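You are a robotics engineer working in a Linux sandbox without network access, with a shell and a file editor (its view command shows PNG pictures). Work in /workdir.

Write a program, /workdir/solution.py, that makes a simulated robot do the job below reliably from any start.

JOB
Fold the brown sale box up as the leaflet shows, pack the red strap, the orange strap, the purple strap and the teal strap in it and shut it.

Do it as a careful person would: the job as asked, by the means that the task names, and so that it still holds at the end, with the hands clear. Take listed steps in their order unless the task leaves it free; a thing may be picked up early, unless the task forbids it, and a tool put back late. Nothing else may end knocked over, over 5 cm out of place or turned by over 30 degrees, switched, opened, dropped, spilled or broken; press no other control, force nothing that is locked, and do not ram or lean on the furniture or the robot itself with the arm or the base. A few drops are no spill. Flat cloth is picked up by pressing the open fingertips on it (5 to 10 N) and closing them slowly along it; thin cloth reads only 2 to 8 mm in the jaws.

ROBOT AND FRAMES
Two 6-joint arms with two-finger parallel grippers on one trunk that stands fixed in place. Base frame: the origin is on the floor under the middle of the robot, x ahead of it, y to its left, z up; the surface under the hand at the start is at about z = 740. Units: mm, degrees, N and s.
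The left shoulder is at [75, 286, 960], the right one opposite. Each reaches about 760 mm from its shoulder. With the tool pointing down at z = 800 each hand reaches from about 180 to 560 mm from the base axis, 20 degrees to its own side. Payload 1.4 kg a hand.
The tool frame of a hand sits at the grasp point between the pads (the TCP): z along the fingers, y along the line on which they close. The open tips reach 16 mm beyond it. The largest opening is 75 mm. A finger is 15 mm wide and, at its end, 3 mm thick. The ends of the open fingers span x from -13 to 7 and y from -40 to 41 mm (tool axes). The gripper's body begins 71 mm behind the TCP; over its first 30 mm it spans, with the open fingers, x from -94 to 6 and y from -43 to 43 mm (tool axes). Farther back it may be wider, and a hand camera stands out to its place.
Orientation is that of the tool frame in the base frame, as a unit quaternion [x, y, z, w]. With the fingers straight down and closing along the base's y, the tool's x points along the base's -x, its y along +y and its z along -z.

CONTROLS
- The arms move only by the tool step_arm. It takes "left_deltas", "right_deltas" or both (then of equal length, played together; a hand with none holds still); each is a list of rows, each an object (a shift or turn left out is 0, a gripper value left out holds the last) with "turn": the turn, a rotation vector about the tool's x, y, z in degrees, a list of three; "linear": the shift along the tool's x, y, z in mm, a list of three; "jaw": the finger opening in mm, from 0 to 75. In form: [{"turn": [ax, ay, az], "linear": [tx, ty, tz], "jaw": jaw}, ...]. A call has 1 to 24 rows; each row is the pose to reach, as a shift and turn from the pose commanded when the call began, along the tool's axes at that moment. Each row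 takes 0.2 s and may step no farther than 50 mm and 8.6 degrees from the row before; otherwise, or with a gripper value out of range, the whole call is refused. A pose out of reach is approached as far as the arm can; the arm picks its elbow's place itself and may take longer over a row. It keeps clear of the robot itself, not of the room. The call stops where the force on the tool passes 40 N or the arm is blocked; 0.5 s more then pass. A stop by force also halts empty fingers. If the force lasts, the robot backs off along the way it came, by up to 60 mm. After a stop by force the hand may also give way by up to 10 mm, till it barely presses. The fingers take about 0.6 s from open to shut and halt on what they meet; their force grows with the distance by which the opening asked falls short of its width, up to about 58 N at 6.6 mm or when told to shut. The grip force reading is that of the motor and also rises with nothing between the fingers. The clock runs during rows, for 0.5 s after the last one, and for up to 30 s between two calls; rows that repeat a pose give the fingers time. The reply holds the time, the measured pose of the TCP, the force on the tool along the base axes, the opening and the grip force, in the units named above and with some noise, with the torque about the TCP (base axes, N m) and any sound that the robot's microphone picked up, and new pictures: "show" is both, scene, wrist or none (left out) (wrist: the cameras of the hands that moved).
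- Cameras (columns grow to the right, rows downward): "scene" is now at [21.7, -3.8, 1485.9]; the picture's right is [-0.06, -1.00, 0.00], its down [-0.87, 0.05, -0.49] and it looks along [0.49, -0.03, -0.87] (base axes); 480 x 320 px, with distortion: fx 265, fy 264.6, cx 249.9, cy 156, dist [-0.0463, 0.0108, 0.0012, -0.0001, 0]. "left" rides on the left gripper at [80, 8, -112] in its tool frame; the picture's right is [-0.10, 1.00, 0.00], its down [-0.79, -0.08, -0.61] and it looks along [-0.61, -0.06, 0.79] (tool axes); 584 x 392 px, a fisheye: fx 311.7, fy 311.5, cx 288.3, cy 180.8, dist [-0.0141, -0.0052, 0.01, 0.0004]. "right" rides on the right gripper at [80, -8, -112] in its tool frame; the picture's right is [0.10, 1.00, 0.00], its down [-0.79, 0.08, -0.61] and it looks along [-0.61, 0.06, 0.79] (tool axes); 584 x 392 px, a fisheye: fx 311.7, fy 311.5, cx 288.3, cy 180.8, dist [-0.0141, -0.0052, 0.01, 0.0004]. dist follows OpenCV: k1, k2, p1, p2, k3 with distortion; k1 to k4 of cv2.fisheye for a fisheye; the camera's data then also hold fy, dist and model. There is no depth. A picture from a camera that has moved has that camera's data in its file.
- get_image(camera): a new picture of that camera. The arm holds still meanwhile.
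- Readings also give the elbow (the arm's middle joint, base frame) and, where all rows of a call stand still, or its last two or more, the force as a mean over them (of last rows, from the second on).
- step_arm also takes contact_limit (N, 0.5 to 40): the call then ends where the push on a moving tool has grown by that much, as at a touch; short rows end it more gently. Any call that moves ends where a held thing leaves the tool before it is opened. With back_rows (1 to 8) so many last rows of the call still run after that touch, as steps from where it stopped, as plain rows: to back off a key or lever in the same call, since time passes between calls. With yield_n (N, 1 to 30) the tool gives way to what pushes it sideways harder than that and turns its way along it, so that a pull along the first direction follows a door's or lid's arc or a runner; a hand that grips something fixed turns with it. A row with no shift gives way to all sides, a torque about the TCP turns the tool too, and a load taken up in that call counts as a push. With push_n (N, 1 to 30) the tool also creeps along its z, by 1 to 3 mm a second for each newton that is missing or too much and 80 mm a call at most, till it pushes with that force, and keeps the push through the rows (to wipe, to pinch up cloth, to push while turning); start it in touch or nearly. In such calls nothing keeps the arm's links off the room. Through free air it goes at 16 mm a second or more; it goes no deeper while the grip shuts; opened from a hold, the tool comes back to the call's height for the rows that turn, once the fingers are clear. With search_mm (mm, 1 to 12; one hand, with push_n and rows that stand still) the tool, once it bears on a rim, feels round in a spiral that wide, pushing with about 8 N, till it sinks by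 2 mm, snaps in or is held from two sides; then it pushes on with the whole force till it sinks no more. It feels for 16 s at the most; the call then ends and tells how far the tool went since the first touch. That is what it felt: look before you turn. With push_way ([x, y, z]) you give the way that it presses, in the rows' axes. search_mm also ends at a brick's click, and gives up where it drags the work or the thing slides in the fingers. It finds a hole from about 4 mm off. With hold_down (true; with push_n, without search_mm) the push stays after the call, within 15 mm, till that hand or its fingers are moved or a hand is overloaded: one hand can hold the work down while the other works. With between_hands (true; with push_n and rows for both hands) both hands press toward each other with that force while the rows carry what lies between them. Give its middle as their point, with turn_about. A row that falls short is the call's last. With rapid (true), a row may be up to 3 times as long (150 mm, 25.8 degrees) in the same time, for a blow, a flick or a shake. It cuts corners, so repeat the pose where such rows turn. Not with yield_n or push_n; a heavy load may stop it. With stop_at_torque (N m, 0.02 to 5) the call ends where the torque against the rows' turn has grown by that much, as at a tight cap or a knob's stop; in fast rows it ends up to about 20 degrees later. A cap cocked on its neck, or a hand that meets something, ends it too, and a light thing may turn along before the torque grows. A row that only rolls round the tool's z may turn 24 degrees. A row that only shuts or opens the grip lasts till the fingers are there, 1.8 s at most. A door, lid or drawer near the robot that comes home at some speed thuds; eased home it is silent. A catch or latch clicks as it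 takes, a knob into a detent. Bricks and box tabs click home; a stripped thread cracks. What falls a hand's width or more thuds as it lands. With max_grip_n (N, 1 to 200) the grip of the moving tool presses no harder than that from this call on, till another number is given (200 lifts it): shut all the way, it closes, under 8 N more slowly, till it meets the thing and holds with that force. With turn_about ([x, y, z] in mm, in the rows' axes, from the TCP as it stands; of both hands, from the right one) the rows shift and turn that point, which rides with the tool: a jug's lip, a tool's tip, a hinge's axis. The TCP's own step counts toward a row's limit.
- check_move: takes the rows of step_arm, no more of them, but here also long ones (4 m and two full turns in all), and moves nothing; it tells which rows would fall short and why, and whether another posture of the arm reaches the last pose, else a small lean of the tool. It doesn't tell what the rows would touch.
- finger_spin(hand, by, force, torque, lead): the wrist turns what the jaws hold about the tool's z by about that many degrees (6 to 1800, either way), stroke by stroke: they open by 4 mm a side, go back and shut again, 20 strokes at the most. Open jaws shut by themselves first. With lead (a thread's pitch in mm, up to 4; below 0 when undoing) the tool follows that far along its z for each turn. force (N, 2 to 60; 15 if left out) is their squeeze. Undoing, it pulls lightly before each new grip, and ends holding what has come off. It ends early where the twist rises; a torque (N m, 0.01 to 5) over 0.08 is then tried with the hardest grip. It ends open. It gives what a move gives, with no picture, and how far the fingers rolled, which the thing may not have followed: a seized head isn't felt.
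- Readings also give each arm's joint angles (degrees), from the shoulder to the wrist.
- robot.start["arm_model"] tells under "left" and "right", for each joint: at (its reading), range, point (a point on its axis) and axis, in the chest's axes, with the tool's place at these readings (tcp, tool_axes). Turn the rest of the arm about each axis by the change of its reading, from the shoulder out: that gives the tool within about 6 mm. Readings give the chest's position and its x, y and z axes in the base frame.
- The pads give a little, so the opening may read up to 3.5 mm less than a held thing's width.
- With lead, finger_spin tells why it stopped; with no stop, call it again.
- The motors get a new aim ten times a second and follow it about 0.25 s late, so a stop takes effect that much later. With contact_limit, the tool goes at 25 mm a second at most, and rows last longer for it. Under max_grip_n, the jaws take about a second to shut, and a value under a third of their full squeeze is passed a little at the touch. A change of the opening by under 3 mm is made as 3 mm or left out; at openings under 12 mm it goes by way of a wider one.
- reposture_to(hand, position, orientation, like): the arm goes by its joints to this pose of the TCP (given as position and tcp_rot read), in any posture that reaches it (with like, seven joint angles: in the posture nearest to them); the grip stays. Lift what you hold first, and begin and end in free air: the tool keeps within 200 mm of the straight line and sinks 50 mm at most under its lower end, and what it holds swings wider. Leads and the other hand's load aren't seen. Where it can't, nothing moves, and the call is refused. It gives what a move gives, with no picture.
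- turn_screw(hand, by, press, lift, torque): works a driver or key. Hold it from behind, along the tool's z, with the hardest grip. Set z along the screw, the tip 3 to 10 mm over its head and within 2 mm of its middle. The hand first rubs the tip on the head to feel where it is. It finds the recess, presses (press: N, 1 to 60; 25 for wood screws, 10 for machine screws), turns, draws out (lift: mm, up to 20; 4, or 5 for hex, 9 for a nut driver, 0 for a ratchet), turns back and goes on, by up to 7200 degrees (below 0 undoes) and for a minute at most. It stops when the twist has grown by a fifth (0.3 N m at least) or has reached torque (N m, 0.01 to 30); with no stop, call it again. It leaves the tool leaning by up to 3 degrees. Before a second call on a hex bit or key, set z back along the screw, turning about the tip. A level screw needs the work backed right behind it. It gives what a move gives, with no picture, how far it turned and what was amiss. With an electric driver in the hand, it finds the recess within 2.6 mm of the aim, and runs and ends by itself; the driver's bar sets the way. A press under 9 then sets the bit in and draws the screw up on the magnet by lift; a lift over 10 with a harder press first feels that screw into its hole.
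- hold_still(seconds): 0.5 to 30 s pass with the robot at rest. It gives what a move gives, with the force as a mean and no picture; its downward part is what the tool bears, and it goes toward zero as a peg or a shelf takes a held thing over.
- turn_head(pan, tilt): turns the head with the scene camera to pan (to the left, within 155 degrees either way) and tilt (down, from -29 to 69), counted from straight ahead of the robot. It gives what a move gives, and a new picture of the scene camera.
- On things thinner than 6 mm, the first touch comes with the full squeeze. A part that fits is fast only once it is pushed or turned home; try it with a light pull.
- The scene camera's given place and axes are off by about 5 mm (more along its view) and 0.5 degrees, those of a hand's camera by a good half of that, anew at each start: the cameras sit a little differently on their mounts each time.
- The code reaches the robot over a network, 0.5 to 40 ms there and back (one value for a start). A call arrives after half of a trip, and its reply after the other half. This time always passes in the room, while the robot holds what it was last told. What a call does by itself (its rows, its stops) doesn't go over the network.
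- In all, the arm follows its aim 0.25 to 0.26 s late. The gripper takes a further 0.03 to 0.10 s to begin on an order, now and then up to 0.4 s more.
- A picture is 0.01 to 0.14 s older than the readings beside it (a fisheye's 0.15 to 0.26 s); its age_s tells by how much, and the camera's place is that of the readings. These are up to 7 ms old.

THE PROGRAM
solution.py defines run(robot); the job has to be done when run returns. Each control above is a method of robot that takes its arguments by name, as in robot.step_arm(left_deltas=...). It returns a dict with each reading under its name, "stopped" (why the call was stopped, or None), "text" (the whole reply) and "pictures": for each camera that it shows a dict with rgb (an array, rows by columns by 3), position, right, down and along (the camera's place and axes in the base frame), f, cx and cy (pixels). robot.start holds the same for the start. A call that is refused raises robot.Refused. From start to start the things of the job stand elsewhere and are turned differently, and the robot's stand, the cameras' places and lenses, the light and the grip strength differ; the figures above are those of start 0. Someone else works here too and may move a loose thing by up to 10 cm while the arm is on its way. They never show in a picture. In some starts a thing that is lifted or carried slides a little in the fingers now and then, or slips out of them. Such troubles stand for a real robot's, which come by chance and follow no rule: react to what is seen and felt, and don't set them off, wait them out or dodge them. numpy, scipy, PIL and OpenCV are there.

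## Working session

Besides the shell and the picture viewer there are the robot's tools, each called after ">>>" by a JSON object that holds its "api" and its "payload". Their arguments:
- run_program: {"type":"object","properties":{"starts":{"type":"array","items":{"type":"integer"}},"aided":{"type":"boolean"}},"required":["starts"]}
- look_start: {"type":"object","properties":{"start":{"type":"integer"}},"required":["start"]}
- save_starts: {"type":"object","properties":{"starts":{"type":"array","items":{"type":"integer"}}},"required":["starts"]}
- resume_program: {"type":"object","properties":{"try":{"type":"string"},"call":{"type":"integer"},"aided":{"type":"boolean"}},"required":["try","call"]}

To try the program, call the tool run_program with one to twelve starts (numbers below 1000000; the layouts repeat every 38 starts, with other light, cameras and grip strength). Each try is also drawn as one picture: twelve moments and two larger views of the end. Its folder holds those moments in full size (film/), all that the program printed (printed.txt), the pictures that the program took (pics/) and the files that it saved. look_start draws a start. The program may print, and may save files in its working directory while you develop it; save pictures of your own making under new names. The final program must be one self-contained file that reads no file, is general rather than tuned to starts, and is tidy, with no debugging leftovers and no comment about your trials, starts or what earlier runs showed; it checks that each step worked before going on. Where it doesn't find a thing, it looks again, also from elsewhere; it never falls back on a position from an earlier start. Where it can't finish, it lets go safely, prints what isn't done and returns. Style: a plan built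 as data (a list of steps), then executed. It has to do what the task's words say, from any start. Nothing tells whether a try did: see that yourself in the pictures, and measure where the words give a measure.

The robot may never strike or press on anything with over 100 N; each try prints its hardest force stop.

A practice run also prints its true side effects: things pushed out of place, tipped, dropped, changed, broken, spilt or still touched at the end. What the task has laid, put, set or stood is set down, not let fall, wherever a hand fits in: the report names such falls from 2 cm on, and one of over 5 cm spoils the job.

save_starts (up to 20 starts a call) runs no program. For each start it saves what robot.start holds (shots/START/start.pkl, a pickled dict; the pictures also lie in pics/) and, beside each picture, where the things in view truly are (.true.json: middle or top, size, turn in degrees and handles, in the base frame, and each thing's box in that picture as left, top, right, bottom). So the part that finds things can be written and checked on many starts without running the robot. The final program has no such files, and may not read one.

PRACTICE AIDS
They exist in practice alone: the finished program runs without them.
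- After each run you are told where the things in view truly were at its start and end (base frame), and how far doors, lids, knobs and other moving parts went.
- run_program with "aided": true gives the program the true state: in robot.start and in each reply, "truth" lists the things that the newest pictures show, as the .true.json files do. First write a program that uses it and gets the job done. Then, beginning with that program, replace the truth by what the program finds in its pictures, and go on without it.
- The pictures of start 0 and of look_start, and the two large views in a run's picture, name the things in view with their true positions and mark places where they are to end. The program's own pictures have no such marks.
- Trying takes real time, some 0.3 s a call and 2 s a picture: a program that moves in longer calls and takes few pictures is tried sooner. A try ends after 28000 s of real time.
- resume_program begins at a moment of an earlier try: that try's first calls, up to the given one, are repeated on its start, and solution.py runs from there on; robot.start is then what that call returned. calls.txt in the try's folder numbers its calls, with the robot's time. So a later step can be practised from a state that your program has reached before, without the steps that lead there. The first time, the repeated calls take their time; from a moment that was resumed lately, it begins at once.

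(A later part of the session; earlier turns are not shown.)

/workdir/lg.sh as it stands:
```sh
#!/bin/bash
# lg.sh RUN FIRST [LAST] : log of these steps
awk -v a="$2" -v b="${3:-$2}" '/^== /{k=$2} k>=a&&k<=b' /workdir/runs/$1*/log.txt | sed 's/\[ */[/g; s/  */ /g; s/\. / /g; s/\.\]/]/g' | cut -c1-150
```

>>> {"api": "run_program", "payload": {"starts": [20,24,23,35,31,21], "aided": true}}

```text
start 20: the program ran to its end; ended at 906 s after 463 calls; force stops 3, the hardest at 40 N; side effects: sale box is still touched; picture: runs/113_start20/film.png
truly, at the start (base frame, mm): brown sale box middle [457.0, -46.0, 741.0], turned -20.0 degrees; red strap middle [448.0, 363.0, 750.0], turned 138.0 degrees; brown sale box inside top [458.0, -44.0, 743.0], turned -20.0 degrees; orange strap middle [757.0, 245.0, 750.0], turned -19.0 degrees; purple strap middle [382.0, -309.0, 750.0], turned -39.0 degrees; teal strap middle [638.0, -192.0, 750.0], turned -96.0 degrees; brown sale box left back ear middle [395.0, 94.0, 741.0], turned to 0.0 degrees (shut 90.0, open 0.0); brown sale box left side middle [357.0, -10.0, 741.0], turned to 0.0 degrees (shut 90.0, open 0.0); brown sale box left lid wing middle [441.0, 194.0, 741.0], turned to 0.0 degrees (shut 90.0, open 0.0); brown sale box back wall middle [495.0, 59.0, 741.0], turned to -0.0 degrees (shut 90.0, open 0.0); brown sale box lid middle [530.0, 159.0, 741.0], turned to 0.0 degrees (shut 90.0, open 0.0); blue cable middle [420.0, -555.0, 743.0]; brown sale box left front ear middle [320.0, -116.0, 741.0], turned to -0.0 degrees (shut 90.0, open 0.0); red cable middle [417.0, -644.0, 743.0]; brown sale box front wall middle [420.0, -151.0, 741.0], turned to -0.0 degrees (shut 90.0,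 open 0.0); brown sale box lid flap middle [565.0, 254.0, 741.0], turned to 0.0 degrees (shut 90.0, open 0.0)
truly, at the end (base frame, mm): brown sale box middle [383.0, -95.0, 741.0], turned -2.0 degrees; red strap middle [448.0, 363.0, 750.0], turned 138.0 degrees; brown sale box inside top [383.0, -94.0, 743.0], turned -2.0 degrees; orange strap middle [757.0, 245.0, 750.0], turned -19.0 degrees; purple strap middle [487.0, -338.0, 750.0], turned -42.0 degrees; teal strap middle [349.0, -402.0, 750.0], turned -125.0 degrees; brown sale box inner wall middle [379.0, -190.0, 796.0], turned to 72.1 degrees (shut 90.0, open 0.0); brown sale box left back ear middle [332.0, -12.0, 767.0], turned to 93.4 degrees (shut 90.0, open 0.0); brown sale box right back ear middle [442.0, -15.0, 767.0], turned to 90.6 degrees (shut 90.0, open 0.0); brown sale box wall top middle [378.0, -212.0, 784.0], turned to 34.1 degrees (shut 90.0, open 0.0); brown sale box back wall middle [388.0, 16.0, 742.0], turned to 0.0 degrees (shut 90.0, open 0.0); brown sale box left side middle [301.0, -92.0, 766.0], turned to 88.6 degrees (shut 90.0, open 0.0); brown sale box right side middle [466.0, -99.0, 766.0], turned to 87.2 degrees (shut 90.0, open 0.0); brown sale box front wall middle [379.0, -197.0, 761.0], turned to 52.2 degrees (shut 90.0, open 0.0); brown sale box left front ear middle [327.0, -177.0, 767.0], turned to 89.4 degrees (shut 90.0, open 0.0); brown sale box right front ear middle [433.0, -182.0, 767.0], turned to 86.8 degrees (shut 90.0, open 0.0)
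truly, parts that move: brown sale box left back ear turns from 90 (shut) to 0 (open) degrees: 0 at the start, -36.5 to 172 on the way, 93.4 at the end; brown sale box left side turns from 90 (shut) to 0 (open) degrees: 0 at the start, 0 to 151.6 on the way, 88.6 at the end; brown sale box left lid wing turns from 90 (shut) to 0 (open) degrees: 0 at the start, 0 to 0.1 on the way, 0.1 at the end; brown sale box back wall turns from 90 (shut) to 0 (open) degrees: -0 at the start, -0.1 to 0.9 on the way, 0 at the end; brown sale box lid turns from 90 (shut) to 0 (open) degrees: 0 at the start, -0.1 to 0.5 on the way, 0 at the end; brown sale box left front ear turns from 90 (shut) to 0 (open) degrees: -0 at the start, -36.2 to 168.8 on the way, 89.4 at the end; brown sale box front wall turns from 90 (shut) to 0 (open) degrees: -0 at the start, -0.1 to 90.7 on the way, 52.2 at the end; brown sale box lid flap turns from 90 (shut) to 0 (open) degrees: 0 at the start, 0 to 0 on the way, 0 at the end
Trouble in "move the straps out of the way": stopped in row 10 (left hand): the force on the tool passed its limit at 40 N (the readings are from after the stop); the commanded pose is now the measured one
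Trouble in "move the straps out of the way": stopped in row 9 (left hand): the force on the tool passed its limit at 40 N (the readings are from after the stop); the commanded pose is now the measured one
Trouble in "move the straps out of the way": stopped in row 10 (left hand): the force on the tool passed its limit at 40 N (the readings are from after the stop); the commanded pose is now the measured one
Trouble in "roll the front wall over the ears and lock it": the inner wall does not go down
Trouble in "roll the front wall over the ears and lock it": the front wall has sprung back
Trouble in "roll the front wall over the ears and lock it": the front wall has sprung back
Trouble in "roll the front wall over the ears and lock it": the front wall has sprung back
FAILED 12 roll the front wall over the ears and lock it

start 24: the program ran to its end; ended at 882 s after 462 calls; force stops 3, the hardest at 56 N; side effects: none; picture: runs/113_start24/film.png
truly, at the start (base frame, mm): brown sale box middle [487.0, 45.0, 741.0], turned -11.0 degrees; red strap middle [723.0, 442.0, 750.0], turned -10.0 degrees; brown sale box inside top [487.0, 47.0, 743.0], turned -11.0 degrees; orange strap middle [560.0, 458.0, 750.0], turned 11.0 degrees; purple strap middle [464.0, -203.0, 750.0], turned 115.0 degrees; teal strap middle [616.0, -372.0, 750.0], turned 121.0 degrees; brown sale box left back ear middle [403.0, 173.0, 741.0], turned to 0.0 degrees (shut 90.0, open 0.0); brown sale box left side middle [382.0, 65.0, 741.0], turned to 0.0 degrees (shut 90.0, open 0.0); brown sale box left lid wing middle [433.0, 280.0, 741.0], turned to 0.0 degrees (shut 90.0, open 0.0); brown sale box back wall middle [507.0, 155.0, 741.0], turned to -0.0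 degrees (shut 90.0, open 0.0); brown sale box left front ear middle [362.0, -46.0, 741.0], turned to -0.0 degrees (shut 90.0, open 0.0); brown sale box lid middle [527.0, 259.0, 741.0], turned to 0.0 degrees (shut 90.0, open 0.0); brown sale box inner wall middle [456.0, -119.0, 741.0], turned to 0.0 degrees (shut 90.0, open 0.0); brown sale box wall top middle [461.0, -92.0, 741.0], turned to -0.0 degrees (shut 90.0, open 0.0); brown sale box front wall middle [466.0, -64.0, 741.0], turned to -0.0 degrees (shut 90.0, open 0.0); brown sale box right back ear middle [611.0, 135.0, 741.0], turned to 0.0 degrees (shut 90.0, open 0.0)
truly, at the end (base frame, mm): brown sale box middle [443.0, -31.0, 742.0], turned 0.0 degrees; red strap middle [724.0, 442.0, 750.0], turned -10.0 degrees; brown sale box inside top [443.0, -29.0, 743.0], turned 0.0 degrees; orange strap middle [392.0, 375.0, 750.0], turned 6.0 degrees; purple strap middle [551.0, -308.0, 750.0], turned 100.0 degrees; teal strap middle [476.0, -378.0, 750.0], turned 118.0 degrees; brown sale box lid flap middle [441.0, 288.0, 742.0], turned to 0.1 degrees (shut 90.0, open 0.0); brown sale box right lid wing middle [537.0, 190.0, 742.0], turned to 0.1 degrees (shut 90.0, open 0.0); brown sale box inner wall middle [443.0, -162.0, 807.0], turned to 15.2 degrees (shut 90.0, open 0.0); brown sale box wall top middle [443.0, -151.0, 782.0], turned to 2.7 degrees (shut 90.0, open 0.0); brown sale box lid middle [441.0, 186.0, 741.0], turned to -0.0 degrees (shut 90.0, open 0.0); brown sale box left front ear middle [390.0, -113.0, 767.0], turned to 92.9 degrees (shut 90.0, open 0.0); brown sale box front wall middle [443.0, -133.0, 761.0], turned to 50.5 degrees (shut 90.0, open 0.0); brown sale box left side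 middle [361.0, -31.0, 766.0], turned to 88.5 degrees (shut 90.0, open 0.0); brown sale box right front ear middle [499.0, -114.0, 770.0], turned to 89.4 degrees (shut 90.0, open 0.0); blue cable middle [469.0, -555.0, 743.0]
truly, parts that move: brown sale box left back ear turns from 90 (shut) to 0 (open) degrees: 0 at the start, -38.7 to 157 on the way, 91.2 at the end; brown sale box left side turns from 90 (shut) to 0 (open) degrees: 0 at the start, 0 to 152 on the way, 88.5 at the end; brown sale box left lid wing turns from 90 (shut) to 0 (open) degrees: 0 at the start, 0 to 0.1 on the way, 0.1 at the end; brown sale box back wall turns from 90 (shut) to 0 (open) degrees: -0 at the start, -0.2 to 0.4 on the way, 0 at the end; brown sale box left front ear turns from 90 (shut) to 0 (open) degrees: -0 at the start, -38.3 to 172 on the way, 92.9 at the end; brown sale box lid turns from 90 (shut) to 0 (open) degrees: 0 at the start, -0.4 to 0.4 on the way, -0 at the end; brown sale box inner wall turns from 90 (shut) to 0 (open) degrees: 0 at the start, 0 to 41.6 on the way, 15.2 at the end; brown sale box wall top turns from 90 (shut) to 0 (open) degrees: -0 at the start, -2.9 to 14.3 on the way, 2.7 at the end
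Trouble in "roll the front wall over the ears and lock it": stopped in row 4 (left hand): the force on the tool passed its limit at 56 N (the readings are from after the stop); the commanded pose is now the measured one
Trouble in "roll the front wall over the ears and lock it": the box is not where it was
Trouble in "roll the front wall over the ears and lock it": stopped in row 9 (left hand): the force on the tool passed its limit at 40 N (the readings are from after the stop); the commanded pose is now the measured one
Trouble in "roll the front wall over the ears and lock it": stopped in row 9 (left hand): the force on the tool passed its limit at 40 N (the readings are from after the stop); the commanded pose is now the measured one
FAILED 12 roll the front wall over the ears and lock it

start 23: the program ran to its end; ended at 840 s after 413 calls; force stops 0; side effects: sale box is still touched; picture: runs/113_start23/film.png
truly, at the start (base frame, mm): brown sale box middle [454.0, 123.0, 741.0], turned -37.0 degrees; red strap middle [352.0, 371.0, 750.0], turned 55.0 degrees; brown sale box inside top [455.0, 124.0, 743.0], turned -37.0 degrees; orange strap middle [461.0, 497.0, 750.0], turned -4.0 degrees; purple strap middle [516.0, -174.0, 750.0], turned 142.0 degrees; teal strap middle [620.0, -283.0, 750.0], turned -39.0 degrees; brown sale box left back ear middle [436.0, 275.0, 741.0], turned to 0.0 degrees (shut 90.0, open 0.0); brown sale box left side middle [369.0, 187.0, 741.0], turned to 0.0 degrees (shut 90.0, open 0.0); blue cable middle [420.0, -505.0, 743.0]; brown sale box left lid wing middle [509.0, 357.0, 741.0], turned to 0.0 degrees (shut 90.0, open 0.0); brown sale box back wall middle [521.0, 212.0, 741.0],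 turned to -0.0 degrees (shut 90.0, open 0.0); brown sale box left front ear middle [302.0, 96.0, 741.0], turned to -0.0 degrees (shut 90.0, open 0.0); red cable middle [417.0, -594.0, 743.0]; brown sale box lid middle [584.0, 297.0, 741.0], turned to 0.0 degrees (shut 90.0, open 0.0); blue plug middle [515.0, -482.0, 747.0], turned -90.0 degrees; blue plug middle [521.0, -527.0, 747.0], turned -90.0 degrees
truly, at the end (base frame, mm): brown sale box middle [402.0, -97.0, 741.0], turned -2.0 degrees; brown sale box inside top [402.0, -95.0, 743.0], turned -2.0 degrees; orange strap middle [423.0, 373.0, 750.0], turned -39.0 degrees; purple strap middle [529.0, -315.0, 750.0], turned 124.0 degrees; teal strap middle [484.0, -395.0, 750.0], turned -54.0 degrees; brown sale box inner wall middle [399.0, -191.0, 796.0], turned to 71.3 degrees (shut 90.0, open 0.0); brown sale box left back ear middle [349.0, -14.0, 767.0], turned to 93.8 degrees (shut 90.0, open 0.0); brown sale box wall top middle [398.0, -214.0, 784.0], turned to 34.2 degrees (shut 90.0, open 0.0); brown sale box right back ear middle [460.0, -14.0, 767.0], turned to 86.4 degrees (shut 90.0, open 0.0); brown sale box back wall middle [405.0, 14.0, 742.0], turned to 0.0 degrees (shut 90.0, open 0.0); brown sale box left side middle [320.0, -94.0, 766.0], turned to 88.0 degrees (shut 90.0, open 0.0); brown sale box front wall middle [399.0, -199.0, 761.0], turned to 52.2 degrees (shut 90.0, open 0.0); brown sale box right side middle [484.0, -99.0, 766.0], turned to 87.5 degrees (shut 90.0, open 0.0); brown sale box left front ear middle [346.0, -179.0, 767.0], turned to 88.7 degrees (shut 90.0, open 0.0); brown sale box right front ear middle [453.0, -183.0, 767.0], turned to 87.0 degrees (shut 90.0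, open 0.0); brown sale box lid middle [408.0, 120.0, 742.0], turned to -0.0 degrees (shut 90.0, open 0.0)
truly, parts that move: brown sale box left back ear turns from 90 (shut) to 0 (open) degrees: 0 at the start, -32.8 to 172 on the way, 93.8 at the end; brown sale box left side turns from 90 (shut) to 0 (open) degrees: 0 at the start, 0 to 150.5 on the way, 88 at the end; brown sale box left lid wing turns from 90 (shut) to 0 (open) degrees: 0 at the start, 0 to 0.1 on the way, 0.1 at the end; brown sale box back wall turns from 90 (shut) to 0 (open) degrees: -0 at the start, -0.1 to 0.7 on the way, 0 at the end; brown sale box left front ear turns from 90 (shut) to 0 (open) degrees: -0 at the start, -32.5 to 165.6 on the way, 88.7 at the end; brown sale box lid turns from 90 (shut) to 0 (open) degrees: 0 at the start, 0 to 0.7 on the way, -0 at the end; brown sale box front wall turns from 90 (shut) to 0 (open) degrees: -0 at the start, -0.1 to 90.8 on the way, 52.2 at the end; brown sale box right back ear turns from 90 (shut) to 0 (open) degrees: 0 at the start, -30.2 to 162.2 on the way, 86.4 at the end
Trouble in "move the straps out of the way": the orange strap is not in the fingers
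Trouble in "roll the front wall over the ears and lock it": the inner wall does not go down
Trouble in "roll the front wall over the ears and lock it": the front wall has sprung back
Trouble in "roll the front wall over the ears and lock it": the front wall has sprung back
Trouble in "roll the front wall over the ears and lock it": the front wall has sprung back
FAILED 12 roll the front wall over the ears and lock it

start 35: the program ran to its end; ended at 827 s after 401 calls; force stops 0; side effects: sale box is still touched; picture: runs/113_start35/film.png
truly, at the start (base frame, mm): brown sale box middle [359.0, -207.0, 741.0], turned -24.0 degrees; red strap middle [407.0, 330.0, 750.0], turned -36.0 degrees; brown sale box inside top [359.0, -205.0, 743.0], turned -24.0 degrees; orange strap middle [370.0, 227.0, 750.0], turned 174.0 degrees; purple strap middle [328.0, -476.0, 750.0], turned 69.0 degrees; teal strap middle [503.0, -508.0, 750.0], turned -18.0 degrees; brown sale box left lid wing middle [361.0, 34.0, 741.0], turned to 0.0 degrees (shut 90.0, open 0.0); brown sale box left back ear middle [307.0, -62.0, 741.0], turned to 0.0 degrees (shut 90.0, open 0.0); brown sale box front wall middle [313.0, -308.0, 741.0], turned to -0.0 degrees (shut 90.0, open 0.0); brown sale box lid middle [447.0, -8.0, 741.0], turned to 0.0 degrees (shut 90.0, open 0.0); brown sale box wall top middle [302.0, -334.0, 741.0], turned to -0.0 degrees (shut 90.0, open 0.0); brown sale box left front ear middle [216.0, -266.0, 741.0], turned to -0.0 degrees (shut 90.0, open 0.0); brown sale box back wall middle [404.0, -105.0, 741.0], turned to -0.0 degrees (shut 90.0, open 0.0); brown sale box inner wall middle [291.0, -359.0, 741.0], turned to 0.0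 degrees (shut 90.0, open 0.0); brown sale box left side middle [262.0, -163.0, 741.0], turned to 0.0 degrees (shut 90.0, open 0.0); brown sale box lid flap middle [489.0, 84.0, 741.0], turned to 0.0 degrees (shut 90.0, open 0.0)
truly, at the end (base frame, mm): brown sale box middle [408.0, -126.0, 741.0], turned -2.0 degrees; red strap middle [411.0, 302.0, 750.0], turned -33.0 degrees; brown sale box inside top [408.0, -125.0, 743.0], turned -2.0 degrees; orange strap middle [497.0, 271.0, 750.0], turned -177.0 degrees; purple strap middle [328.0, -476.0, 750.0], turned 69.0 degrees; teal strap middle [503.0, -508.0, 750.0], turned -18.0 degrees; brown sale box inner wall middle [404.0, -221.0, 796.0], turned to 72.0 degrees (shut 90.0, open 0.0); brown sale box left back ear middle [357.0, -43.0, 766.0], turned to 93.2 degrees (shut 90.0, open 0.0); brown sale box right back ear middle [465.0, -47.0, 766.0], turned to 93.3 degrees (shut 90.0, open 0.0); brown sale box wall top middle [403.0, -243.0, 784.0], turned to 33.5 degrees (shut 90.0, open 0.0); brown sale box back wall middle [412.0, -15.0, 742.0], turned to 0.0 degrees (shut 90.0, open 0.0); brown sale box left side middle [326.0, -123.0, 766.0], turned to 89.9 degrees (shut 90.0, open 0.0); brown sale box right side middle [489.0, -129.0, 766.0], turned to 89.9 degrees (shut 90.0, open 0.0); brown sale box front wall middle [404.0, -228.0, 761.0], turned to 52.3 degrees (shut 90.0, open 0.0); brown sale box right front ear middle [457.0, -213.0, 766.0], turned to 87.3 degrees (shut 90.0, open 0.0); brown sale box left front ear middle [352.0, -208.0, 766.0], turned to 88.6 degrees (shut 90.0, open 0.0)
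truly, parts that move: brown sale box left lid wing turns from 90 (shut) to 0 (open) degrees: 0 at the start, 0 to 0.1 on the way, 0.1 at the end; brown sale box left back ear turns from 90 (shut) to 0 (open) degrees: 0 at the start, -40.9 to 172 on the way, 93.2 at the end; brown sale box front wall turns from 90 (shut) to 0 (open) degrees: -0 at the start, -0.2 to 90.6 on the way, 52.3 at the end; brown sale box lid turns from 90 (shut) to 0 (open) degrees: 0 at the start, 0 to 0.5 on the way, -0 at the end; brown sale box wall top turns from 90 (shut) to 0 (open) degrees: -0 at the start, -0 to 60.3 on the way, 33.5 at the end; brown sale box left front ear turns from 90 (shut) to 0 (open) degrees: -0 at the start, -40.5 to 165.7 on the way, 88.6 at the end; brown sale box back wall turns from 90 (shut) to 0 (open) degrees: -0 at the start, -0.1 to 0.7 on the way, 0 at the end; brown sale box inner wall turns from 90 (shut) to 0 (open) degrees: 0 at the start, 0 to 122.2 on the way, 72 at the end
Trouble in "roll the front wall over the ears and lock it": the inner wall does not go down
Trouble in "roll the front wall over the ears and lock it": the front wall has sprung back
Trouble in "roll the front wall over the ears and lock it": the front wall has sprung back
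Trouble in "roll the front wall over the ears and lock it": the front wall has sprung back
FAILED 12 roll the front wall over the ears and lock it

start 31: the program ran to its end; ended at 837 s after 416 calls; force stops 0; side effects: sale box is still touched; picture: runs/113_start31/film.png
truly, at the start (base frame, mm): brown sale box middle [485.0, -100.0, 741.0], turned -1.0 degrees; red strap middle [383.0, 271.0, 750.0], turned 176.0 degrees; brown sale box inside top [485.0, -98.0, 743.0], turned -1.0 degrees; orange strap middle [696.0, 256.0, 750.0], turned 11.0 degrees; purple strap middle [440.0, -399.0, 750.0], turned -123.0 degrees; teal strap middle [637.0, -362.0, 750.0], turned 23.0 degrees; brown sale box left front ear middle [377.0, -210.0, 741.0], turned to -0.0 degrees (shut 90.0, open 0.0); brown sale box left side middle [379.0, -98.0, 741.0], turned to 0.0 degrees (shut 90.0, open 0.0); brown sale box left back ear middle [382.0, 13.0, 741.0], turned to 0.0 degrees (shut 90.0, open 0.0); brown sale box left lid wing middle [394.0, 123.0, 741.0], turned to 0.0 degrees (shut 90.0, open 0.0); brown sale box front wall middle [483.0, -211.0, 741.0], turned to -0.0 degrees (shut 90.0, open 0.0); brown sale box wall top middle [482.0, -239.0, 741.0], turned to -0.0 degrees (shut 90.0, open 0.0); brown sale box inner wall middle [481.0, -267.0, 741.0], turned to 0.0 degrees (shut 90.0, open 0.0); brown sale box lid middle [490.0, 117.0, 741.0], turned to 0.0 degrees (shut 90.0, open 0.0); brown sale box back wall middle [488.0, 11.0, 741.0], turned to -0.0 degrees (shut 90.0, open 0.0); brown sale box right front ear middle [589.0, -215.0, 741.0], turned to -0.0 degrees (shut 90.0, open 0.0)
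truly, at the end (base frame, mm): brown sale box middle [398.0, -131.0, 741.0], turned -1.0 degrees; red strap middle [368.0, 304.0, 750.0], turned -165.0 degrees; brown sale box inside top [398.0, -130.0, 743.0], turned -1.0 degrees; purple strap middle [494.0, -381.0, 750.0], turned -119.0 degrees; teal strap middle [573.0, -349.0, 750.0], turned 24.0 degrees; brown sale box inner wall middle [396.0, -226.0, 796.0], turned to 70.5 degrees (shut 90.0, open 0.0); brown sale box left back ear middle [345.0, -48.0, 767.0], turned to 92.3 degrees (shut 90.0, open 0.0); brown sale box right back ear middle [455.0, -48.0, 767.0], turned to 86.9 degrees (shut 90.0, open 0.0); brown sale box wall top middle [395.0, -248.0, 784.0], turned to 34.2 degrees (shut 90.0, open 0.0); brown sale box back wall middle [400.0, -20.0, 742.0], turned to 0.0 degrees (shut 90.0, open 0.0); brown sale box left side middle [316.0, -130.0, 766.0], turned to 88.4 degrees (shut 90.0, open 0.0); brown sale box right side middle [480.0, -133.0, 766.0], turned to 87.5 degrees (shut 90.0, open 0.0); brown sale box front wall middle [396.0, -233.0, 761.0], turned to 52.0 degrees (shut 90.0, open 0.0); brown sale box left front ear middle [343.0, -214.0, 767.0], turned to 89.5 degrees (shut 90.0, open 0.0); brown sale box right front ear middle [449.0, -217.0, 767.0], turned to 87.6 degrees (shut 90.0, open 0.0); brown sale box lid middle [402.0, 86.0, 742.0], turned to -0.0 degrees (shut 90.0, open 0.0)
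truly, parts that move: brown sale box left front ear turns from 90 (shut) to 0 (open) degrees: -0 at the start, -34.7 to 167.7 on the way, 89.5 at the end; brown sale box left side turns from 90 (shut) to 0 (open) degrees: 0 at the start, 0 to 151.1 on the way, 88.4 at the end; brown sale box left back ear turns from 90 (shut) to 0 (open) degrees: 0 at the start, -35.1 to 172 on the way, 92.3 at the end; brown sale box left lid wing turns from 90 (shut) to 0 (open) degrees: 0 at the start, 0 to 0.1 on the way, 0.1 at the end; brown sale box front wall turns from 90 (shut) to 0 (open) degrees: -0 at the start, -0.1 to 91.3 on the way, 52 at the end; brown sale box wall top turns from 90 (shut) to 0 (open) degrees: -0 at the start, -0 to 60.5 on the way, 34.2 at the end; brown sale box inner wall turns from 90 (shut) to 0 (open) degrees: 0 at the start, 0 to 121.7 on the way, 70.5 at the end; brown sale box lid turns from 90 (shut) to 0 (open) degrees: 0 at the start, -0.1 to 0.5 on the way, -0 at the end
Trouble in "move the straps out of the way": the red strap is not in the fingers
Trouble in "roll the front wall over the ears and lock it": the inner wall does not go down
Trouble in "roll the front wall over the ears and lock it": the front wall has sprung back
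Trouble in "roll the front wall over the ears and lock it": the front wall has sprung back
Trouble in "roll the front wall over the ears and lock it": the front wall has sprung back
FAILED 12 roll the front wall over the ears and lock it

start 21: the program ran to its end; ended at 773 s after 382 calls; force stops 0; side effects: sale box is still touched; picture: runs/113_start21/film.png
truly, at the start (base frame, mm): brown sale box middle [485.0, -72.0, 741.0], turned 31.0 degrees; red strap middle [459.0, 422.0, 750.0], turned -65.0 degrees; brown sale box inside top [484.0, -71.0, 743.0], turned 31.0 degrees; orange strap middle [515.0, 270.0, 750.0], turned 42.0 degrees; purple strap middle [674.0, -304.0, 750.0], turned 94.0 degrees; teal strap middle [484.0, -355.0, 750.0], turned -177.0 degrees; brown sale box left side middle [394.0, -128.0, 741.0], turned to 0.0 degrees (shut 90.0, open 0.0); brown sale box left back ear middle [337.0, -33.0, 741.0], turned to 0.0 degrees (shut 90.0, open 0.0); brown sale box left lid wing middle [288.0, 66.0, 741.0], turned to 0.0 degrees (shut 90.0, open 0.0); brown sale box lid middle [372.0, 113.0, 741.0], turned to 0.0 degrees (shut 90.0, open 0.0); brown sale box lid flap middle [319.0, 200.0, 741.0], turned to 0.0 degrees (shut 90.0, open 0.0); brown sale box back wall middle [427.0, 23.0, 741.0], turned to -0.0 degrees (shut 90.0, open 0.0); brown sale box left front ear middle [452.0, -224.0, 741.0], turned to -0.0 degrees (shut 90.0, open 0.0); brown sale box right lid wing middle [452.0, 166.0, 741.0], turned to 0.0 degrees (shut 90.0, open 0.0); brown sale box front wall middle [542.0, -168.0, 741.0], turned to -0.0 degrees (shut 90.0, open 0.0); brown sale box right back ear middle [518.0, 77.0, 741.0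], turned to 0.0 degrees (shut 90.0, open 0.0)
truly, at the end (base frame, mm): brown sale box middle [403.0, -90.0, 741.0], turned 1.0 degrees; red strap middle [471.0, 392.0, 750.0], turned -69.0 degrees; brown sale box inside top [403.0, -88.0, 743.0], turned 1.0 degrees; purple strap middle [557.0, -313.0, 750.0], turned 93.0 degrees; teal strap middle [484.0, -355.0, 750.0], turned -177.0 degrees; brown sale box inner wall middle [404.0, -184.0, 796.0], turned to 72.4 degrees (shut 90.0, open 0.0); brown sale box left back ear middle [347.0, -9.0, 767.0], turned to 93.4 degrees (shut 90.0, open 0.0); brown sale box wall top middle [405.0, -207.0, 784.0], turned to 33.8 degrees (shut 90.0, open 0.0); brown sale box right back ear middle [457.0, -4.0, 767.0], turned to 87.1 degrees (shut 90.0, open 0.0); brown sale box back wall middle [402.0, 22.0, 742.0], turned to 0.0 degrees (shut 90.0, open 0.0); brown sale box left side middle [321.0, -90.0, 766.0], turned to 88.1 degrees (shut 90.0, open 0.0); brown sale box front wall middle [404.0, -191.0, 761.0], turned to 52.1 degrees (shut 90.0, open 0.0); brown sale box right side middle [486.0, -89.0, 766.0], turned to 88.1 degrees (shut 90.0, open 0.0); brown sale box left front ear middle [351.0, -174.0, 767.0], turned to 89.4 degrees (shut 90.0, open 0.0); brown sale box right front ear middle [457.0, -174.0, 767.0], turned to 86.6 degrees (shut 90.0, open 0.0); brown sale box lid middle [401.0, 128.0, 742.0], turned to -0.0 degrees (shut 90.0, open 0.0)
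truly, parts that move: brown sale box left side turns from 90 (shut) to 0 (open) degrees: 0 at the start, 0 to 150.5 on the way, 88.1 at the end; brown sale box left back ear turns from 90 (shut) to 0 (open) degrees: 0 at the start, -32.9 to 172 on the way, 93.4 at the end; brown sale box left lid wing turns from 90 (shut) to 0 (open) degrees: 0 at the start, 0 to 0.1 on the way, 0.1 at the end; brown sale box lid turns from 90 (shut) to 0 (open) degrees: 0 at the start, 0 to 0.1 on the way, -0 at the end; brown sale box lid flap turns from 90 (shut) to 0 (open) degrees: 0 at the start, 0 to 0 on the way, 0 at the end; brown sale box back wall turns from 90 (shut) to 0 (open) degrees: -0 at the start, -0.2 to -0 on the way, 0 at the end; brown sale box left front ear turns from 90 (shut) to 0 (open) degrees: -0 at the start, -32.6 to 167.5 on the way, 89.4 at the end; brown sale box right lid wing turns from 90 (shut) to 0 (open) degrees: 0 at the start, 0 to 0.1 on the way, 0.1 at the end
Trouble in "roll the front wall over the ears and lock it": the inner wall does not go down
Trouble in "roll the front wall over the ears and lock it": the front wall has sprung back
Trouble in "roll the front wall over the ears and lock it": the front wall has sprung back
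Trouble in "roll the front wall over the ears and lock it": the front wall has sprung back
FAILED 12 roll the front wall over the ears and lock it
```

```bash
cd /workdir; for s in 21 35; do echo "#### $s"; ./lg.sh 113_start$s 12 | head -26; done; echo "### 24"; ./lg.sh 113_start24 12 | head -40
```

```text
#### 21
== 12 roll the front wall over the ears and lock it | call 242 t506 
 v42 l 0.75 box [398.9 -91.2 0.3] err [0.9 -5.2 -0.7] | off: T 20(2) I 0(20)
 249 l d[-4.8 5.8 -3.3] F[-2 2 22] w75 g0 
 v43 r 0.88 box [397.4 -88 0.5] err [-1.6 -1 -0.5] | off: T 20(2) I 0(20)
 255 r d[0.8 -4.8 -1.9] F[4 -3 0] w0 g11 F 80 T 10 I 33 FE+ 89
 256 r d[-1.1 1 5.5] F[-3 -0 4] w0 g10 F 82 T 8 I 29
 257 r d[-1.4 4.3 4.3] F[1 -5 6] w0 g11 F 90 T 10 FE+ 90
 258 r d[-1.6 1 5.5] F[-1 -9 10] w0 g11 FE- 99 T 16 I 35 FE+ 98
 259 r d[-2.5 12 3.1] F[0 -1 8] w0 g11 T 56 I 38
 260 r d[0.4 -0.5 -0.6] F[-3 2 1] w0 g11 FE- 90 F 48 T 25 I 21 FE+ 87
 261 r d[-1.7 -4.8 -1.8] F[-5 -6 6] w62 g16 F 79 I 33 FE+ 88
 262 r d[-1.2 0.9 -11.2] F[-4 1 -5] w54 g21 F 56 T 39 I 49 FE+ 87
 263 r d[-1.3 -8.6 -10.7] F[-0 -3 5] w52 g19 F 51 T 36 I 58
 264 r d[-0.9 -12.4 -7.2] F[2 -5 4] w50 g20 T 28 I 71
 265 r d[-0.5 -17.6 -11.5] F[-2 -4 2] w48 g21 F 48 T 24 I 92
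 266 r d[-0.3 -16.2 -7.7] F[0 -4 2] w48 g22 F 52 I 96 FE+ 92
 267 r d[-0.7 -11.1 -2.2] F[-4 -4 8] w48 g21 FE- 98 F 58 I 97 FE+ 98
 268 r d[-0.6 -7.1 7.7] F[-4 -5 10] w48 g20 S- 91 FE- 109 F 62 T 23 S+ 91 FE+ 109
 269 r d[-0.4 0.3 16.2] F[-3 -4 14] w48 g21 FE- 112 F 65 FE+ 111
Trouble in "roll the front wall over the ears and lock it": the inner wall does not go down
 v44 s 1.00/0.98 box [399.8 -88.7 0.2] err [0.8 -1.7 -0.8] F 40(49) T 55(23) I 31(56) 
 v45 l 0.64 box [399.9 -90.5 0.4] err [0.9 -3.5 -0.6] | off: F 40(49) T 55(23) I 31(56)
 280 l d[-4.1 6.4 -4 ] F[-3 1 23] w75 g0 
 v46 r 0.75 box [401.1 -86.8 0.5] err [2.1 0.2 -0.5] | off: F 40(49) T 54(23) I 30(56)
 283 r d[-2.3 -0.3 -0.6] F[1 -4 2] w49 g1 F 90 T 25 FE+ 90
 284 r d[-1.4 1.7 -7.7] F[-2 -0 -1] w45 g0 F 76 FE+ 88
#### 35
== 12 roll the front wall over the ears and lock it | call 252 t548 
 v41 l 0.89 box [405 -124.7 -0.9] err [-1 4.3 1.1] | off: T 20(2) I 0(21)
 257 l d[-6.3 4.8 -7 ] F[-4 2 22] w75 g0 
 v42 r 0.85 box [405.8 -122.1 -0.6] err [-0.2 6.9 1.4] | off: T 20(2) I 0(21)
 263 r d[0.4 -3.5 -1.2] F[5 -2 0] w0 g11 F 80 T 9 I 35 FE+ 89
 265 r d[0.2 6.6 6.2] F[3 -5 5] w0 g11 F 90 FE- 90 I 33
 266 r d[-0.4 3.9 6.2] F[0 -7 9] w0 g12 T 16 I 42
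 267 r d[-1.8 10.8 0.4] F[-0 -2 8] w0 g11 T 56 FE- 93 FE+ 92
 268 r d[-0.8 -0.2 1.3] F[-5 2 1] w0 g10 F 48 T 26 FE- 89 I 23 FE+ 86
 269 r d[-4.1 -4.2 -1.3] F[-2 -7 4] w61 g19 F 80 I 38 FE+ 89 S+ 88
 270 r d[-3.8 -1.2 -15.5] F[-5 2 -7] w52 g19 F 53 T 39 I 60 FE+ 86
 271 r d[-3.5 -8.9 -12.8] F[1 -5 5] w51 g11 F 52 T 32 I 70
 272 r d[-2.9 -12.2 -8.9] F[2 -6 3] w50 g16 T 29 I 77
 273 r d[-2.7 -17.3 -11.8] F[4 -4 2] w47 g18 T 23 I 98
 274 r d[-2.5 -13.3 -6.4] F[-1 -3 2] w47 g20 F 57 T 20 FE- 94 I 102 FE+ 97 S+ 90
 275 r d[-2.6 -7.5 -0.3] F[-1 -4 7] w46 g21 F 65 T 16 FE- 106 I 105 S- 92 FE+ 110 S+ 92
 276 r d[-2.5 -5.4 8 ] F[-3 -5 11] w47 g24 FE- 89 S- 90
 277 r d[-2.6 1.3 15.2] F[-3 -4 14] w47 g27 T 20 I 100
Trouble in "roll the front wall over the ears and lock it": the inner wall does not go down
 v43 s 1.00/0.97 box [406.4 -123.7 -1 ] err [-0.6 5.3 2 ] F 42(49) T 53(21) I 30(59) 
 v44 l 0.81 box [406.2 -124.7 -1.1] err [-0.8 4.3 1.9] | off: T 48(21) I 26(59)
 287 l d[-9.9 4.6 -7.7] F[3 -0 20] w75 g0 
 v45 r 0.75 box [407.4 -121.1 -0.8] err [0.4 7.9 2.2] | off: T 48(21) I 26(59)
 290 r d[-3.7 -0.4 -1.6] F[1 -4 0] w50 g2 F 90 T 26 FE- 90 FE+ 90
 291 r d[-3.4 2 -7.6] F[-1 0 -1] w46 g1 F 77 FE- 89 FE+ 89
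 292 r d[-2.9 -1.7 -10.4] F[-0 -0 2] w50 g0 F 72 T 29 I 66
### 24
== 12 roll the front wall over the ears and lock it | call 284 t576 
 v39 l 0.89 box [415.1 -115.2 -14.4] err [1.1 -17.2 -2.4] | off: T 19(4) I 0(16)
 289 l d[-1.5 3.9 -2.5] F[-4 2 23] w75 g0 
 v40 r 0.90 box [411.3 -116.8 -14.2] err [-2.7 -18.8 -2.2] | off: T 18(4) I 0(16)
 295 r d[0.6 -2.9 -1.5] F[3 -2 -1] w0 g3 I 28 T 11 F 80
 296 r d[0.3 -1 2.1] F[0 -0 2] w0 g3 I 21 T 8
 297 r d[-3.6 0.5 -3.1] F[0 -3 1] w0 g3 I 19 F 90
 298 r d[-3.8 -3.1 -1.6] F[2 -8 8] w0 g3 FE- 109 F 91 FE+ 97
 299 r d[-3.9 -7.3 2.4] F[1 -13 14] w0 g3 FE- 119 T 11 FE+ 100
 300 r d[-0.7 1.2 -1.2] F[-5 2 1] w0 g3 FE- 93 T 5 F 48 FE+ 90
 !! stop 301 stopped in row 11 (right hand): the held thing left the tool; the commanded
 304 r d[-0.6 6.2 5.1] F[-2 -2 2] w51 g0 box+7+26+0° I 13 T 2 F 58
 305 r d[-0.7 2.5 -1.3] F[-0 -0 -2] w43 g0 box+7+26+0° F 50
 306 r d[-3 -0.8 -9.2] F[-1 -1 1] w50 g0 box+7+26+0° 
 307 r d[-7.4 -4.8 -15 ] F[1 -0 -2] w50 g0 box+7+26+0° 
 308 r d[-4.2 -8.6 -13.7] F[-1 -1 -2] w45 g0 box+7+26+0° 
 309 r d[-5.7 -11.8 -13.3] F[-2 -1 0] w41 g0 box+7+26+0° 
 310 r d[-6.3 -10.1 -12.5] F[-2 -2 1] w37 g0 box+7+26+0° 
 311 r d[-5.4 -10.3 -10.1] F[-4 -3 4] w34 g1 box+7+26+0° I 18 T 4
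 312 r d[-4.8 -2.5 0.4] F[-3 -3 6] w34 g24 box+7+26+0° I 23 T 6
 315 r d[-5.2 1.3 2.5] F[-3 -2 1] w34 g6 box+7+26+0° I 21
 316 r d[-5.2 0.8 3.3] F[-1 -1 14] w34 g6 box+7+26+0° I 30 T 10 F 42 FE+ 91
 317 r d[-3.8 4 2 ] F[2 2 -0] w34 g49 box+7+26+0° I 24 T 7 F 48 FE+ 90
 318 r d[-5.2 1.5 2.1] F[-4 -1 1] w34 g17 box+7+26+0° F 49
 320 r d[-5.2 1.3 2.8] F[-1 -2 15] w34 g7 box+7+26+0° I 32 T 11 F 42 FE+ 92
 321 r d[-3.8 4.4 0.7] F[-0 2 -0] w34 g49 box+7+26+0° I 27 T 8 F 45 FE+ 90
 323 r d[-5.3 1.2 2.1] F[-4 -2 1] w34 g6 box+7+26+0° I 24 T 7 F 49
 324 r d[-5.7 0.4 4.4] F[-1 -1 15] w34 g7 box+7+26+0° I 29 T 9 F 45
 !! stop 326 stopped in row 4 (left hand): the force on the tool passed its limit at 56 l [423.8, -63.8, 751.1] F[1.4, -1.0, -0.5]
Trouble in "roll the front wall over the ears and lock it": stopped in row 4 (left hand): the force on the tool passed its limit at 56 N (the readings
 v41 s 0.98/0.89 box [421.3 -100.9 -15.9] err [3.3 -17.9 -1.9] F 28(50) T 16(4) I 39(16) 
 strap red l [744.3 423.2] plane[15.7 1.3] ([723.0, 442.0, 750.0], 0)
 strap red l [760.3 415.8] plane[2.6 0.2] ([723.0, 442.0, 750.0], 0)
 strap red l [742.2 423 ] plane[18 3] ([723.0, 442.0, 750.0], 0)
 strap red l [741.3 426 ] plane[18.4 2.9] ([723.0, 442.0, 750.0], 0)
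 strap red l [759.4 414.5] plane[3.5 1 ] ([723.0, 442.0, 750.0], 0)
 strap red l [741.8 423.5] plane[18.2 3.5] ([723.0, 442.0, 750.0], 0)
 strap red l [743.4 426.8] plane[22.6 3.2] ([723.0, 442.0, 750.0], 0)
 strap red l [760.3 415.6] plane[2.6 -0.1] ([723.0, 442.0, 750.0], 0)
 strap red l [742.2 423.7] plane[17.8 3.3] ([723.0, 442.0, 750.0], 0)
```

```bash
cd /workdir && for s in 20 24 23 31; do echo "#### $s"; ./lg.sh 113_start$s 0 1 | grep -v '^ v' | head -50; done
```

```text
#### 20
== 0 find the box and the straps | call 0 t0 
 strap red s [451.6 362.5] ([448.0, 363.0, 750.0], 0)
 strap orange s [764.6 249.5] ([757.0, 245.0, 750.0], 0)
 strap purple s [395.4 -309 ] ([382.0, -309.0, 750.0], 0)
 strap teal s [652.2 -190.9] ([638.0, -192.0, 750.0], 0)
== 1 move the straps out of the way | call 24 t45 edge 310.0 end 517.0 work [397 -90 0]
 strap orange l [768.3 247.7] plane[0.3 -0.2] ([757.0, 245.0, 750.0], 0)
 strap orange l [775.3 247.8] plane[-6.1 0.7] ([757.0, 245.0, 750.0], 0)
 strap orange l [769.2 249.7] plane[-0.7 -0.1] ([757.0, 245.0, 750.0], 0)
 strap orange l [768 251.8] plane[-2.2 -0.3] ([757.0, 245.0, 750.0], 0)
 !! stop 36 stopped in row 10 (left hand): the force on the tool passed its limit at 40 l [713.9, 248.4, 758.6] F[-0.6, 0.0, 0.3]
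Trouble in "move the straps out of the way": stopped in row 10 (left hand): the force on the tool passed its limit at 40 N (the readings are from afte
 strap orange l [768.3 247.7] plane[0.3 -0.2] ([757.0, 245.0, 750.0], 0)
 strap orange l [776 248.9] plane[-7.1 0.1] ([757.0, 245.0, 750.0], 0)
 strap orange l [768.6 251.7] plane[-2.6 0.3] ([757.0, 245.0, 750.0], 0)
 strap orange l [765.9 251.5] plane[3.3 -0 ] ([757.0, 245.0, 750.0], 0)
 !! stop 58 stopped in row 9 (left hand): the force on the tool passed its limit at 40 l [713.3, 247.6, 758.4] F[0.3, 0.3, 0.5]
Trouble in "move the straps out of the way": stopped in row 9 (left hand): the force on the tool passed its limit at 40 N (the readings are from after
 strap orange l [768.8 247.7] plane[-2.7 -0.2] ([757.0, 245.0, 750.0], 0)
 !! stop 70 stopped in row 10 (left hand): the force on the tool passed its limit at 40 l [713.3, 243.5, 758.8] F[0.0, 0.9, -0.2]
Trouble in "move the straps out of the way": stopped in row 10 (left hand): the force on the tool passed its limit at 40 N (the readings are from afte
 strap orange l [771.9 246.9] plane[-5.9 0.6] ([757.0, 245.0, 750.0], 0)
 strap orange l [775.9 248.9] plane[-7 -0.4] ([757.0, 245.0, 750.0], 0)
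 strap orange l [768 251.8] plane[-1.8 0.2] ([757.0, 245.0, 750.0], 0)
 strap orange l [772.9 251.8] plane[-7 0.7] ([757.0, 245.0, 750.0], 0)
 strap orange l [768.1 252.8] plane[0.9 -0.3] ([757.0, 245.0, 750.0], 0)
 strap orange l [768.6 251.7] plane[0.1 -0.2] ([757.0, 245.0, 750.0], 0)
 strap orange l [768.6 249.7] plane[-2.7 -0.2] ([757.0, 245.0, 750.0], 0)
 strap orange l [771.7 249.7] plane[0.3 -0.2] ([757.0, 245.0, 750.0], 0)
 strap orange l [768.1 249.8] plane[-2.2 -0.3] ([757.0, 245.0, 750.0], 0)
 strap orange l [768.6 249.7] plane[-2.6 0.3] ([757.0, 245.0, 750.0], 0)
 strap orange l [776 249.5] plane[-7 -0] ([757.0, 245.0, 750.0], 0)
 strap orange l [769.3 250.7] plane[-3.2 -0.2] ([757.0, 245.0, 750.0], 0)
 strap purple r [394.5 -306.9] plane[-1.1 -0.1] ([382.0, -309.0, 750.0], 0)
 strap purple r [501.5 -335.5] plane[0.5 0 ] ([487.0, -338.0, 750.0], 0)
 strap teal r [655.2 -181.9] plane[3.7 0.6] ([638.0, -192.0, 750.0], 0)
 strap teal r [365 -399.4] plane[-3.6 0.7] ([349.0, -402.0, 750.0], 0)
#### 24
== 0 find the box and the straps | call 0 t0 
 strap red s [748.6 418.9] ([723.0, 442.0, 750.0], 0)
 strap orange s [583.8 438.6] ([560.0, 458.0, 750.0], 0)
 strap purple s [466 -218] ([464.0, -203.0, 750.0], 0)
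 strap teal s [612.7 -392.4] ([616.0, -372.0, 750.0], 0)
== 1 move the straps out of the way | call 24 t45 edge 355.0 end 499.0 work [440 -90 0]
 strap red l [739.8 428.7] plane[23.2 3.8] ([723.0, 442.0, 750.0], 0)
 strap red l [761.5 420.1] plane[1.6 -0.1] ([723.0, 442.0, 750.0], 0)
 strap red l [739.6 428.7] plane[26.3 4.8] ([723.0, 442.0, 750.0], 0)
 strap red l [739.1 432.4] plane[23.8 4 ] ([723.0, 442.0, 750.0], 0)
 strap red l [755.5 421.1] plane[7.4 0.9] ([723.0, 442.0, 750.0], 0)
 strap red l [740.5 430.3] plane[25.2 4.6] ([723.0, 442.0, 750.0], 0)
 strap red l [739.5 433.1] plane[23.4 3.4] ([723.0, 442.0, 750.0], 0)
 strap red l [755.6 420.4] plane[10.4 0.6] ([723.0, 442.0, 750.0], 0)
 strap red l [740.1 430 ] plane[23.2 4.5] ([723.0, 442.0, 750.0], 0)
 strap red l [738.4 432.3] plane[33.3 5.6] ([723.0, 442.0, 750.0], 0)
 strap red l [756.1 420.1] plane[10 0.4] ([723.0, 442.0, 750.0], 0)
 strap red l [743.9 428.9] plane[22.1 4.1] ([723.0, 442.0, 750.0], 0)
 strap orange l [589.2 440.6] plane[2.4 0.7] ([560.0, 458.0, 750.0], 0)
 strap orange l [421.1 363.1] plane[-7.4 -0.7] ([392.0, 375.0, 750.0], 0)
 strap purple r [466.1 -219.7] plane[-3.2 -0.3] ([464.0, -203.0, 750.0], 0)
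 strap purple r [548.9 -334.6] plane[-3.4 1.1] ([551.0, -308.0, 750.0], 0)
 strap teal r [608.6 -402.4] plane[-0.7 0.6] ([616.0, -372.0, 750.0], 0)
 strap teal r [466.9 -401.7] plane[1.5 -0 ] ([476.0, -378.0, 750.0], 0)
#### 23
== 0 find the box and the straps | call 0 t0 
 strap red s [340 376] ([352.0, 371.0, 750.0], 0)
 strap orange s None ([461.0, 497.0, 750.0], 0)
 strap orange l [446.7 501.2] ([461.0, 497.0, 750.0], 0)
 strap purple s [513.8 -170.5] ([516.0, -174.0, 750.0], 0)
 strap teal s [618.8 -279.6] ([620.0, -283.0, 750.0], 0)
== 1 move the straps out of the way | call 27 t50 edge 295.0 end 580.0 work [397 -90 0]
 strap orange l [447.8 508.4] plane[1.5 0.5] ([461.0, 497.0, 750.0], 0)
Trouble in "move the straps out of the way": the orange strap is not in the fingers
 strap orange s None ([406.0, 532.0, 750.0], 0)
 strap orange l [393.3 539.6] ([406.0, 532.0, 750.0], 0)
 strap orange l [391.7 543.9] plane[1.2 1.2] ([406.0, 532.0, 750.0], 0)
 strap orange l [427.9 372.7] plane[4.4 1.2] ([438.0, 368.0, 750.0], 0)
 strap purple r [513.9 -165.4] plane[1.1 0.2] ([516.0, -174.0, 750.0], 0)
 strap purple r [528.5 -308 ] plane[2.4 0.6] ([529.0, -315.0, 750.0], 0)
 strap teal r [624.1 -272.6] plane[0.9 0.2] ([620.0, -283.0, 750.0], 0)
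 strap teal r [484.4 -389.6] plane[1 0.3] ([484.0, -395.0, 750.0], 0)
#### 31
== 0 find the box and the straps | call 0 t0 
 strap red s [377.9 276.3] ([383.0, 271.0, 750.0], 0)
 strap orange s [691.8 265.2] ([696.0, 256.0, 750.0], 0)
 strap purple s [446.1 -395.3] ([440.0, -399.0, 750.0], 0)
 strap teal s [645.3 -354.8] ([637.0, -362.0, 750.0], 0)
== 1 move the straps out of the way | call 24 t45 edge 304.0 end 433.0 work [397 -117 0]
 strap red l [379.6 279 ] plane[-2.1 0.8] ([383.0, 271.0, 750.0], 0)
Trouble in "move the straps out of the way": the red strap is not in the fingers
 strap red s [334.5 213.2] ([338.0, 210.0, 750.0], 0)
 strap red l [337.4 213.8] plane[-4 1.5] ([338.0, 210.0, 750.0], 0)
 strap red l [363.6 314.5] plane[-2.5 0 ] ([368.0, 304.0, 750.0], 0)
 strap orange l [700.2 266.7] plane[-0.6 0.1] ([696.0, 256.0, 750.0], 0)
 strap orange l [549.2 303.9] plane[-0.7 0.5] ([547.0, 292.0, 750.0], 0)
 strap purple r [447.5 -394.8] plane[-2.9 0.4] ([440.0, -399.0, 750.0], 0)
 strap purple r [502.2 -374.3] plane[-0.7 -0.1] ([494.0, -381.0, 750.0], 0)
 strap teal r [650.3 -353 ] plane[-1.3 0.1] ([637.0, -362.0, 750.0], 0)
 strap teal r [585.2 -342.1] plane[-1.2 0.6] ([573.0, -349.0, 750.0], 0)
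```

```bash
cd /workdir && ./lg.sh 113_start21 12 | sed -n 25,62p; for r in 108_start9 107 106 105; do ls -d runs/${r}* ; done
```

```text
 283 r d[-2.3 -0.3 -0.6] F[1 -4 2] w49 g1 F 90 T 25 FE+ 90
 284 r d[-1.4 1.7 -7.7] F[-2 -0 -1] w45 g0 F 76 FE+ 88
 285 r d[-2.1 -0.8 -8.7] F[-1 -1 3] w49 g0 F 75 T 29 I 63
 286 r d[-2.6 -1.9 -10.1] F[2 -2 -0] w49 g0 T 34 I 71
 287 r d[-2.1 -4.6 -10.3] F[0 -1 -0] w45 g0 F 77 T 38 I 79
 288 r d[-1.9 -6.1 -7.8] F[-1 -1 1] w40 g0 F 79 T 39 I 84
 289 r d[-1.9 -5.5 -7.3] F[-3 -1 2] w36 g2 F 83 T 42 I 91
 290 r d[-1.9 -3.9 -6.4] F[-4 -0 4] w34 g0 F 86 T 46 I 99 S+ 89
 291 r d[-1.8 -4 -4.6] F[-6 -3 3] w26 g2 F 88 T 49 I 110
 292 r d[-1.6 0.2 -2.8] F[1 1 -3] w8 g44 F 91 T 57 I 122 FE+ 90
 295 r d[-1.5 -3.2 1.8] F[0 -1 14] w8 g44 
 298 r d[-1.6 -2.5 -3.1] F[-2 -3 -2] w9 g8 T 60 I 120
 299 r d[-1.4 -3.4 0.7] F[-1 -2 12] w9 g8 
 303 r d[-1 -3.3 -0.1] F[-2 -1 12] w9 g8 
 304 r d[-1.1 4.9 2.9] F[-2 1 -0] w30 g1 F 88 T 48 I 104
 305 r d[1.2 3.8 0.8] F[-1 0 -2] w75 g0 F 52 T 34 I 71 FE+ 87
 v47 r 0.49 FAIL box [401.1 -86.8 0.5] err [1.1 0.2 -0.5] F ?(52) | off: T 90(34) I 90(71)
 v48 r 0.53/0.70 box [398.3 -85.7 0.5] err [-1.7 1.3 -0.5] F 42(52) | off: T 90(34) I 90(71)
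Trouble in "roll the front wall over the ears and lock it": the front wall has sprung back
 v49 s 0.98/0.98 box [402 -88.6 0.3] err [1 -0.6 -0.7] T 63(34) I 46(71) | off: F 44(52)
 v50 l 0.81 box [402.4 -89.6 0.5] err [1.4 -1.6 -0.5] | off: F 44(52) T 62(34) I 45(71)
 316 l d[-6 5.7 -3.9] F[-3 3 23] w75 g0 
 v51 r 0.77 box [401.1 -89 0.4] err [0.1 -1 -0.6] | off: F 46(52) T 61(34) I 45(71)
 319 r d[-2.2 1.5 -1.6] F[1 -3 1] w52 g1 F 90 S+ 88 FE+ 90
 320 r d[-2 2.9 -10 ] F[-1 -0 -2] w45 g1 F 76 FE+ 88
 321 r d[-3.3 -1.2 -14.6] F[-2 -1 2] w49 g0 F 67
 322 r d[-3.4 -3.6 -14.3] F[3 -1 -0] w48 g0 T 36 I 78
 323 r d[-3.6 -4.9 -10.9] F[-1 -1 -1] w45 g0 F 72 I 81 FE+ 91
 324 r d[-3.6 -6.9 -6.9] F[-0 -2 2] w42 g0 S- 90 F 74 I 88 S+ 90
 325 r d[-3.4 -5.2 -2.5] F[-3 -2 6] w38 g8 F 79 T 21 I 105
 326 r d[-5.3 -2.5 -6.2] F[-1 -1 2] w34 g0 F 86 T 41 I 102 FE+ 89
 327 r d[-4.1 -1.2 -6.6] F[-3 -1 2] w27 g2 F 88 T 46 I 110
 328 r d[-4.3 1.8 -4.5] F[0 1 -0] w8 g45 F 91 T 58 I 122
 331 r d[-4.3 -1.3 0.2] F[-1 -1 14] w8 g44 
 334 r d[-4.4 -1.2 -4.7] F[-3 -2 0] w9 g8 T 59 I 120
 335 r d[-3.8 -1.4 0 ] F[-0 -1 13] w9 g8 
 339 r d[-3.6 -1.6 -0.5] F[-0 -0 10] w9 g7 
 340 r d[-2.9 4.4 2.1] F[-1 0 -1] w30 g1 F 88 T 49 I 106
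runs/108_start9
runs/107_start10
runs/106_start0
runs/106_start10
runs/106_start23
runs/106_start9
runs/105_start1
```

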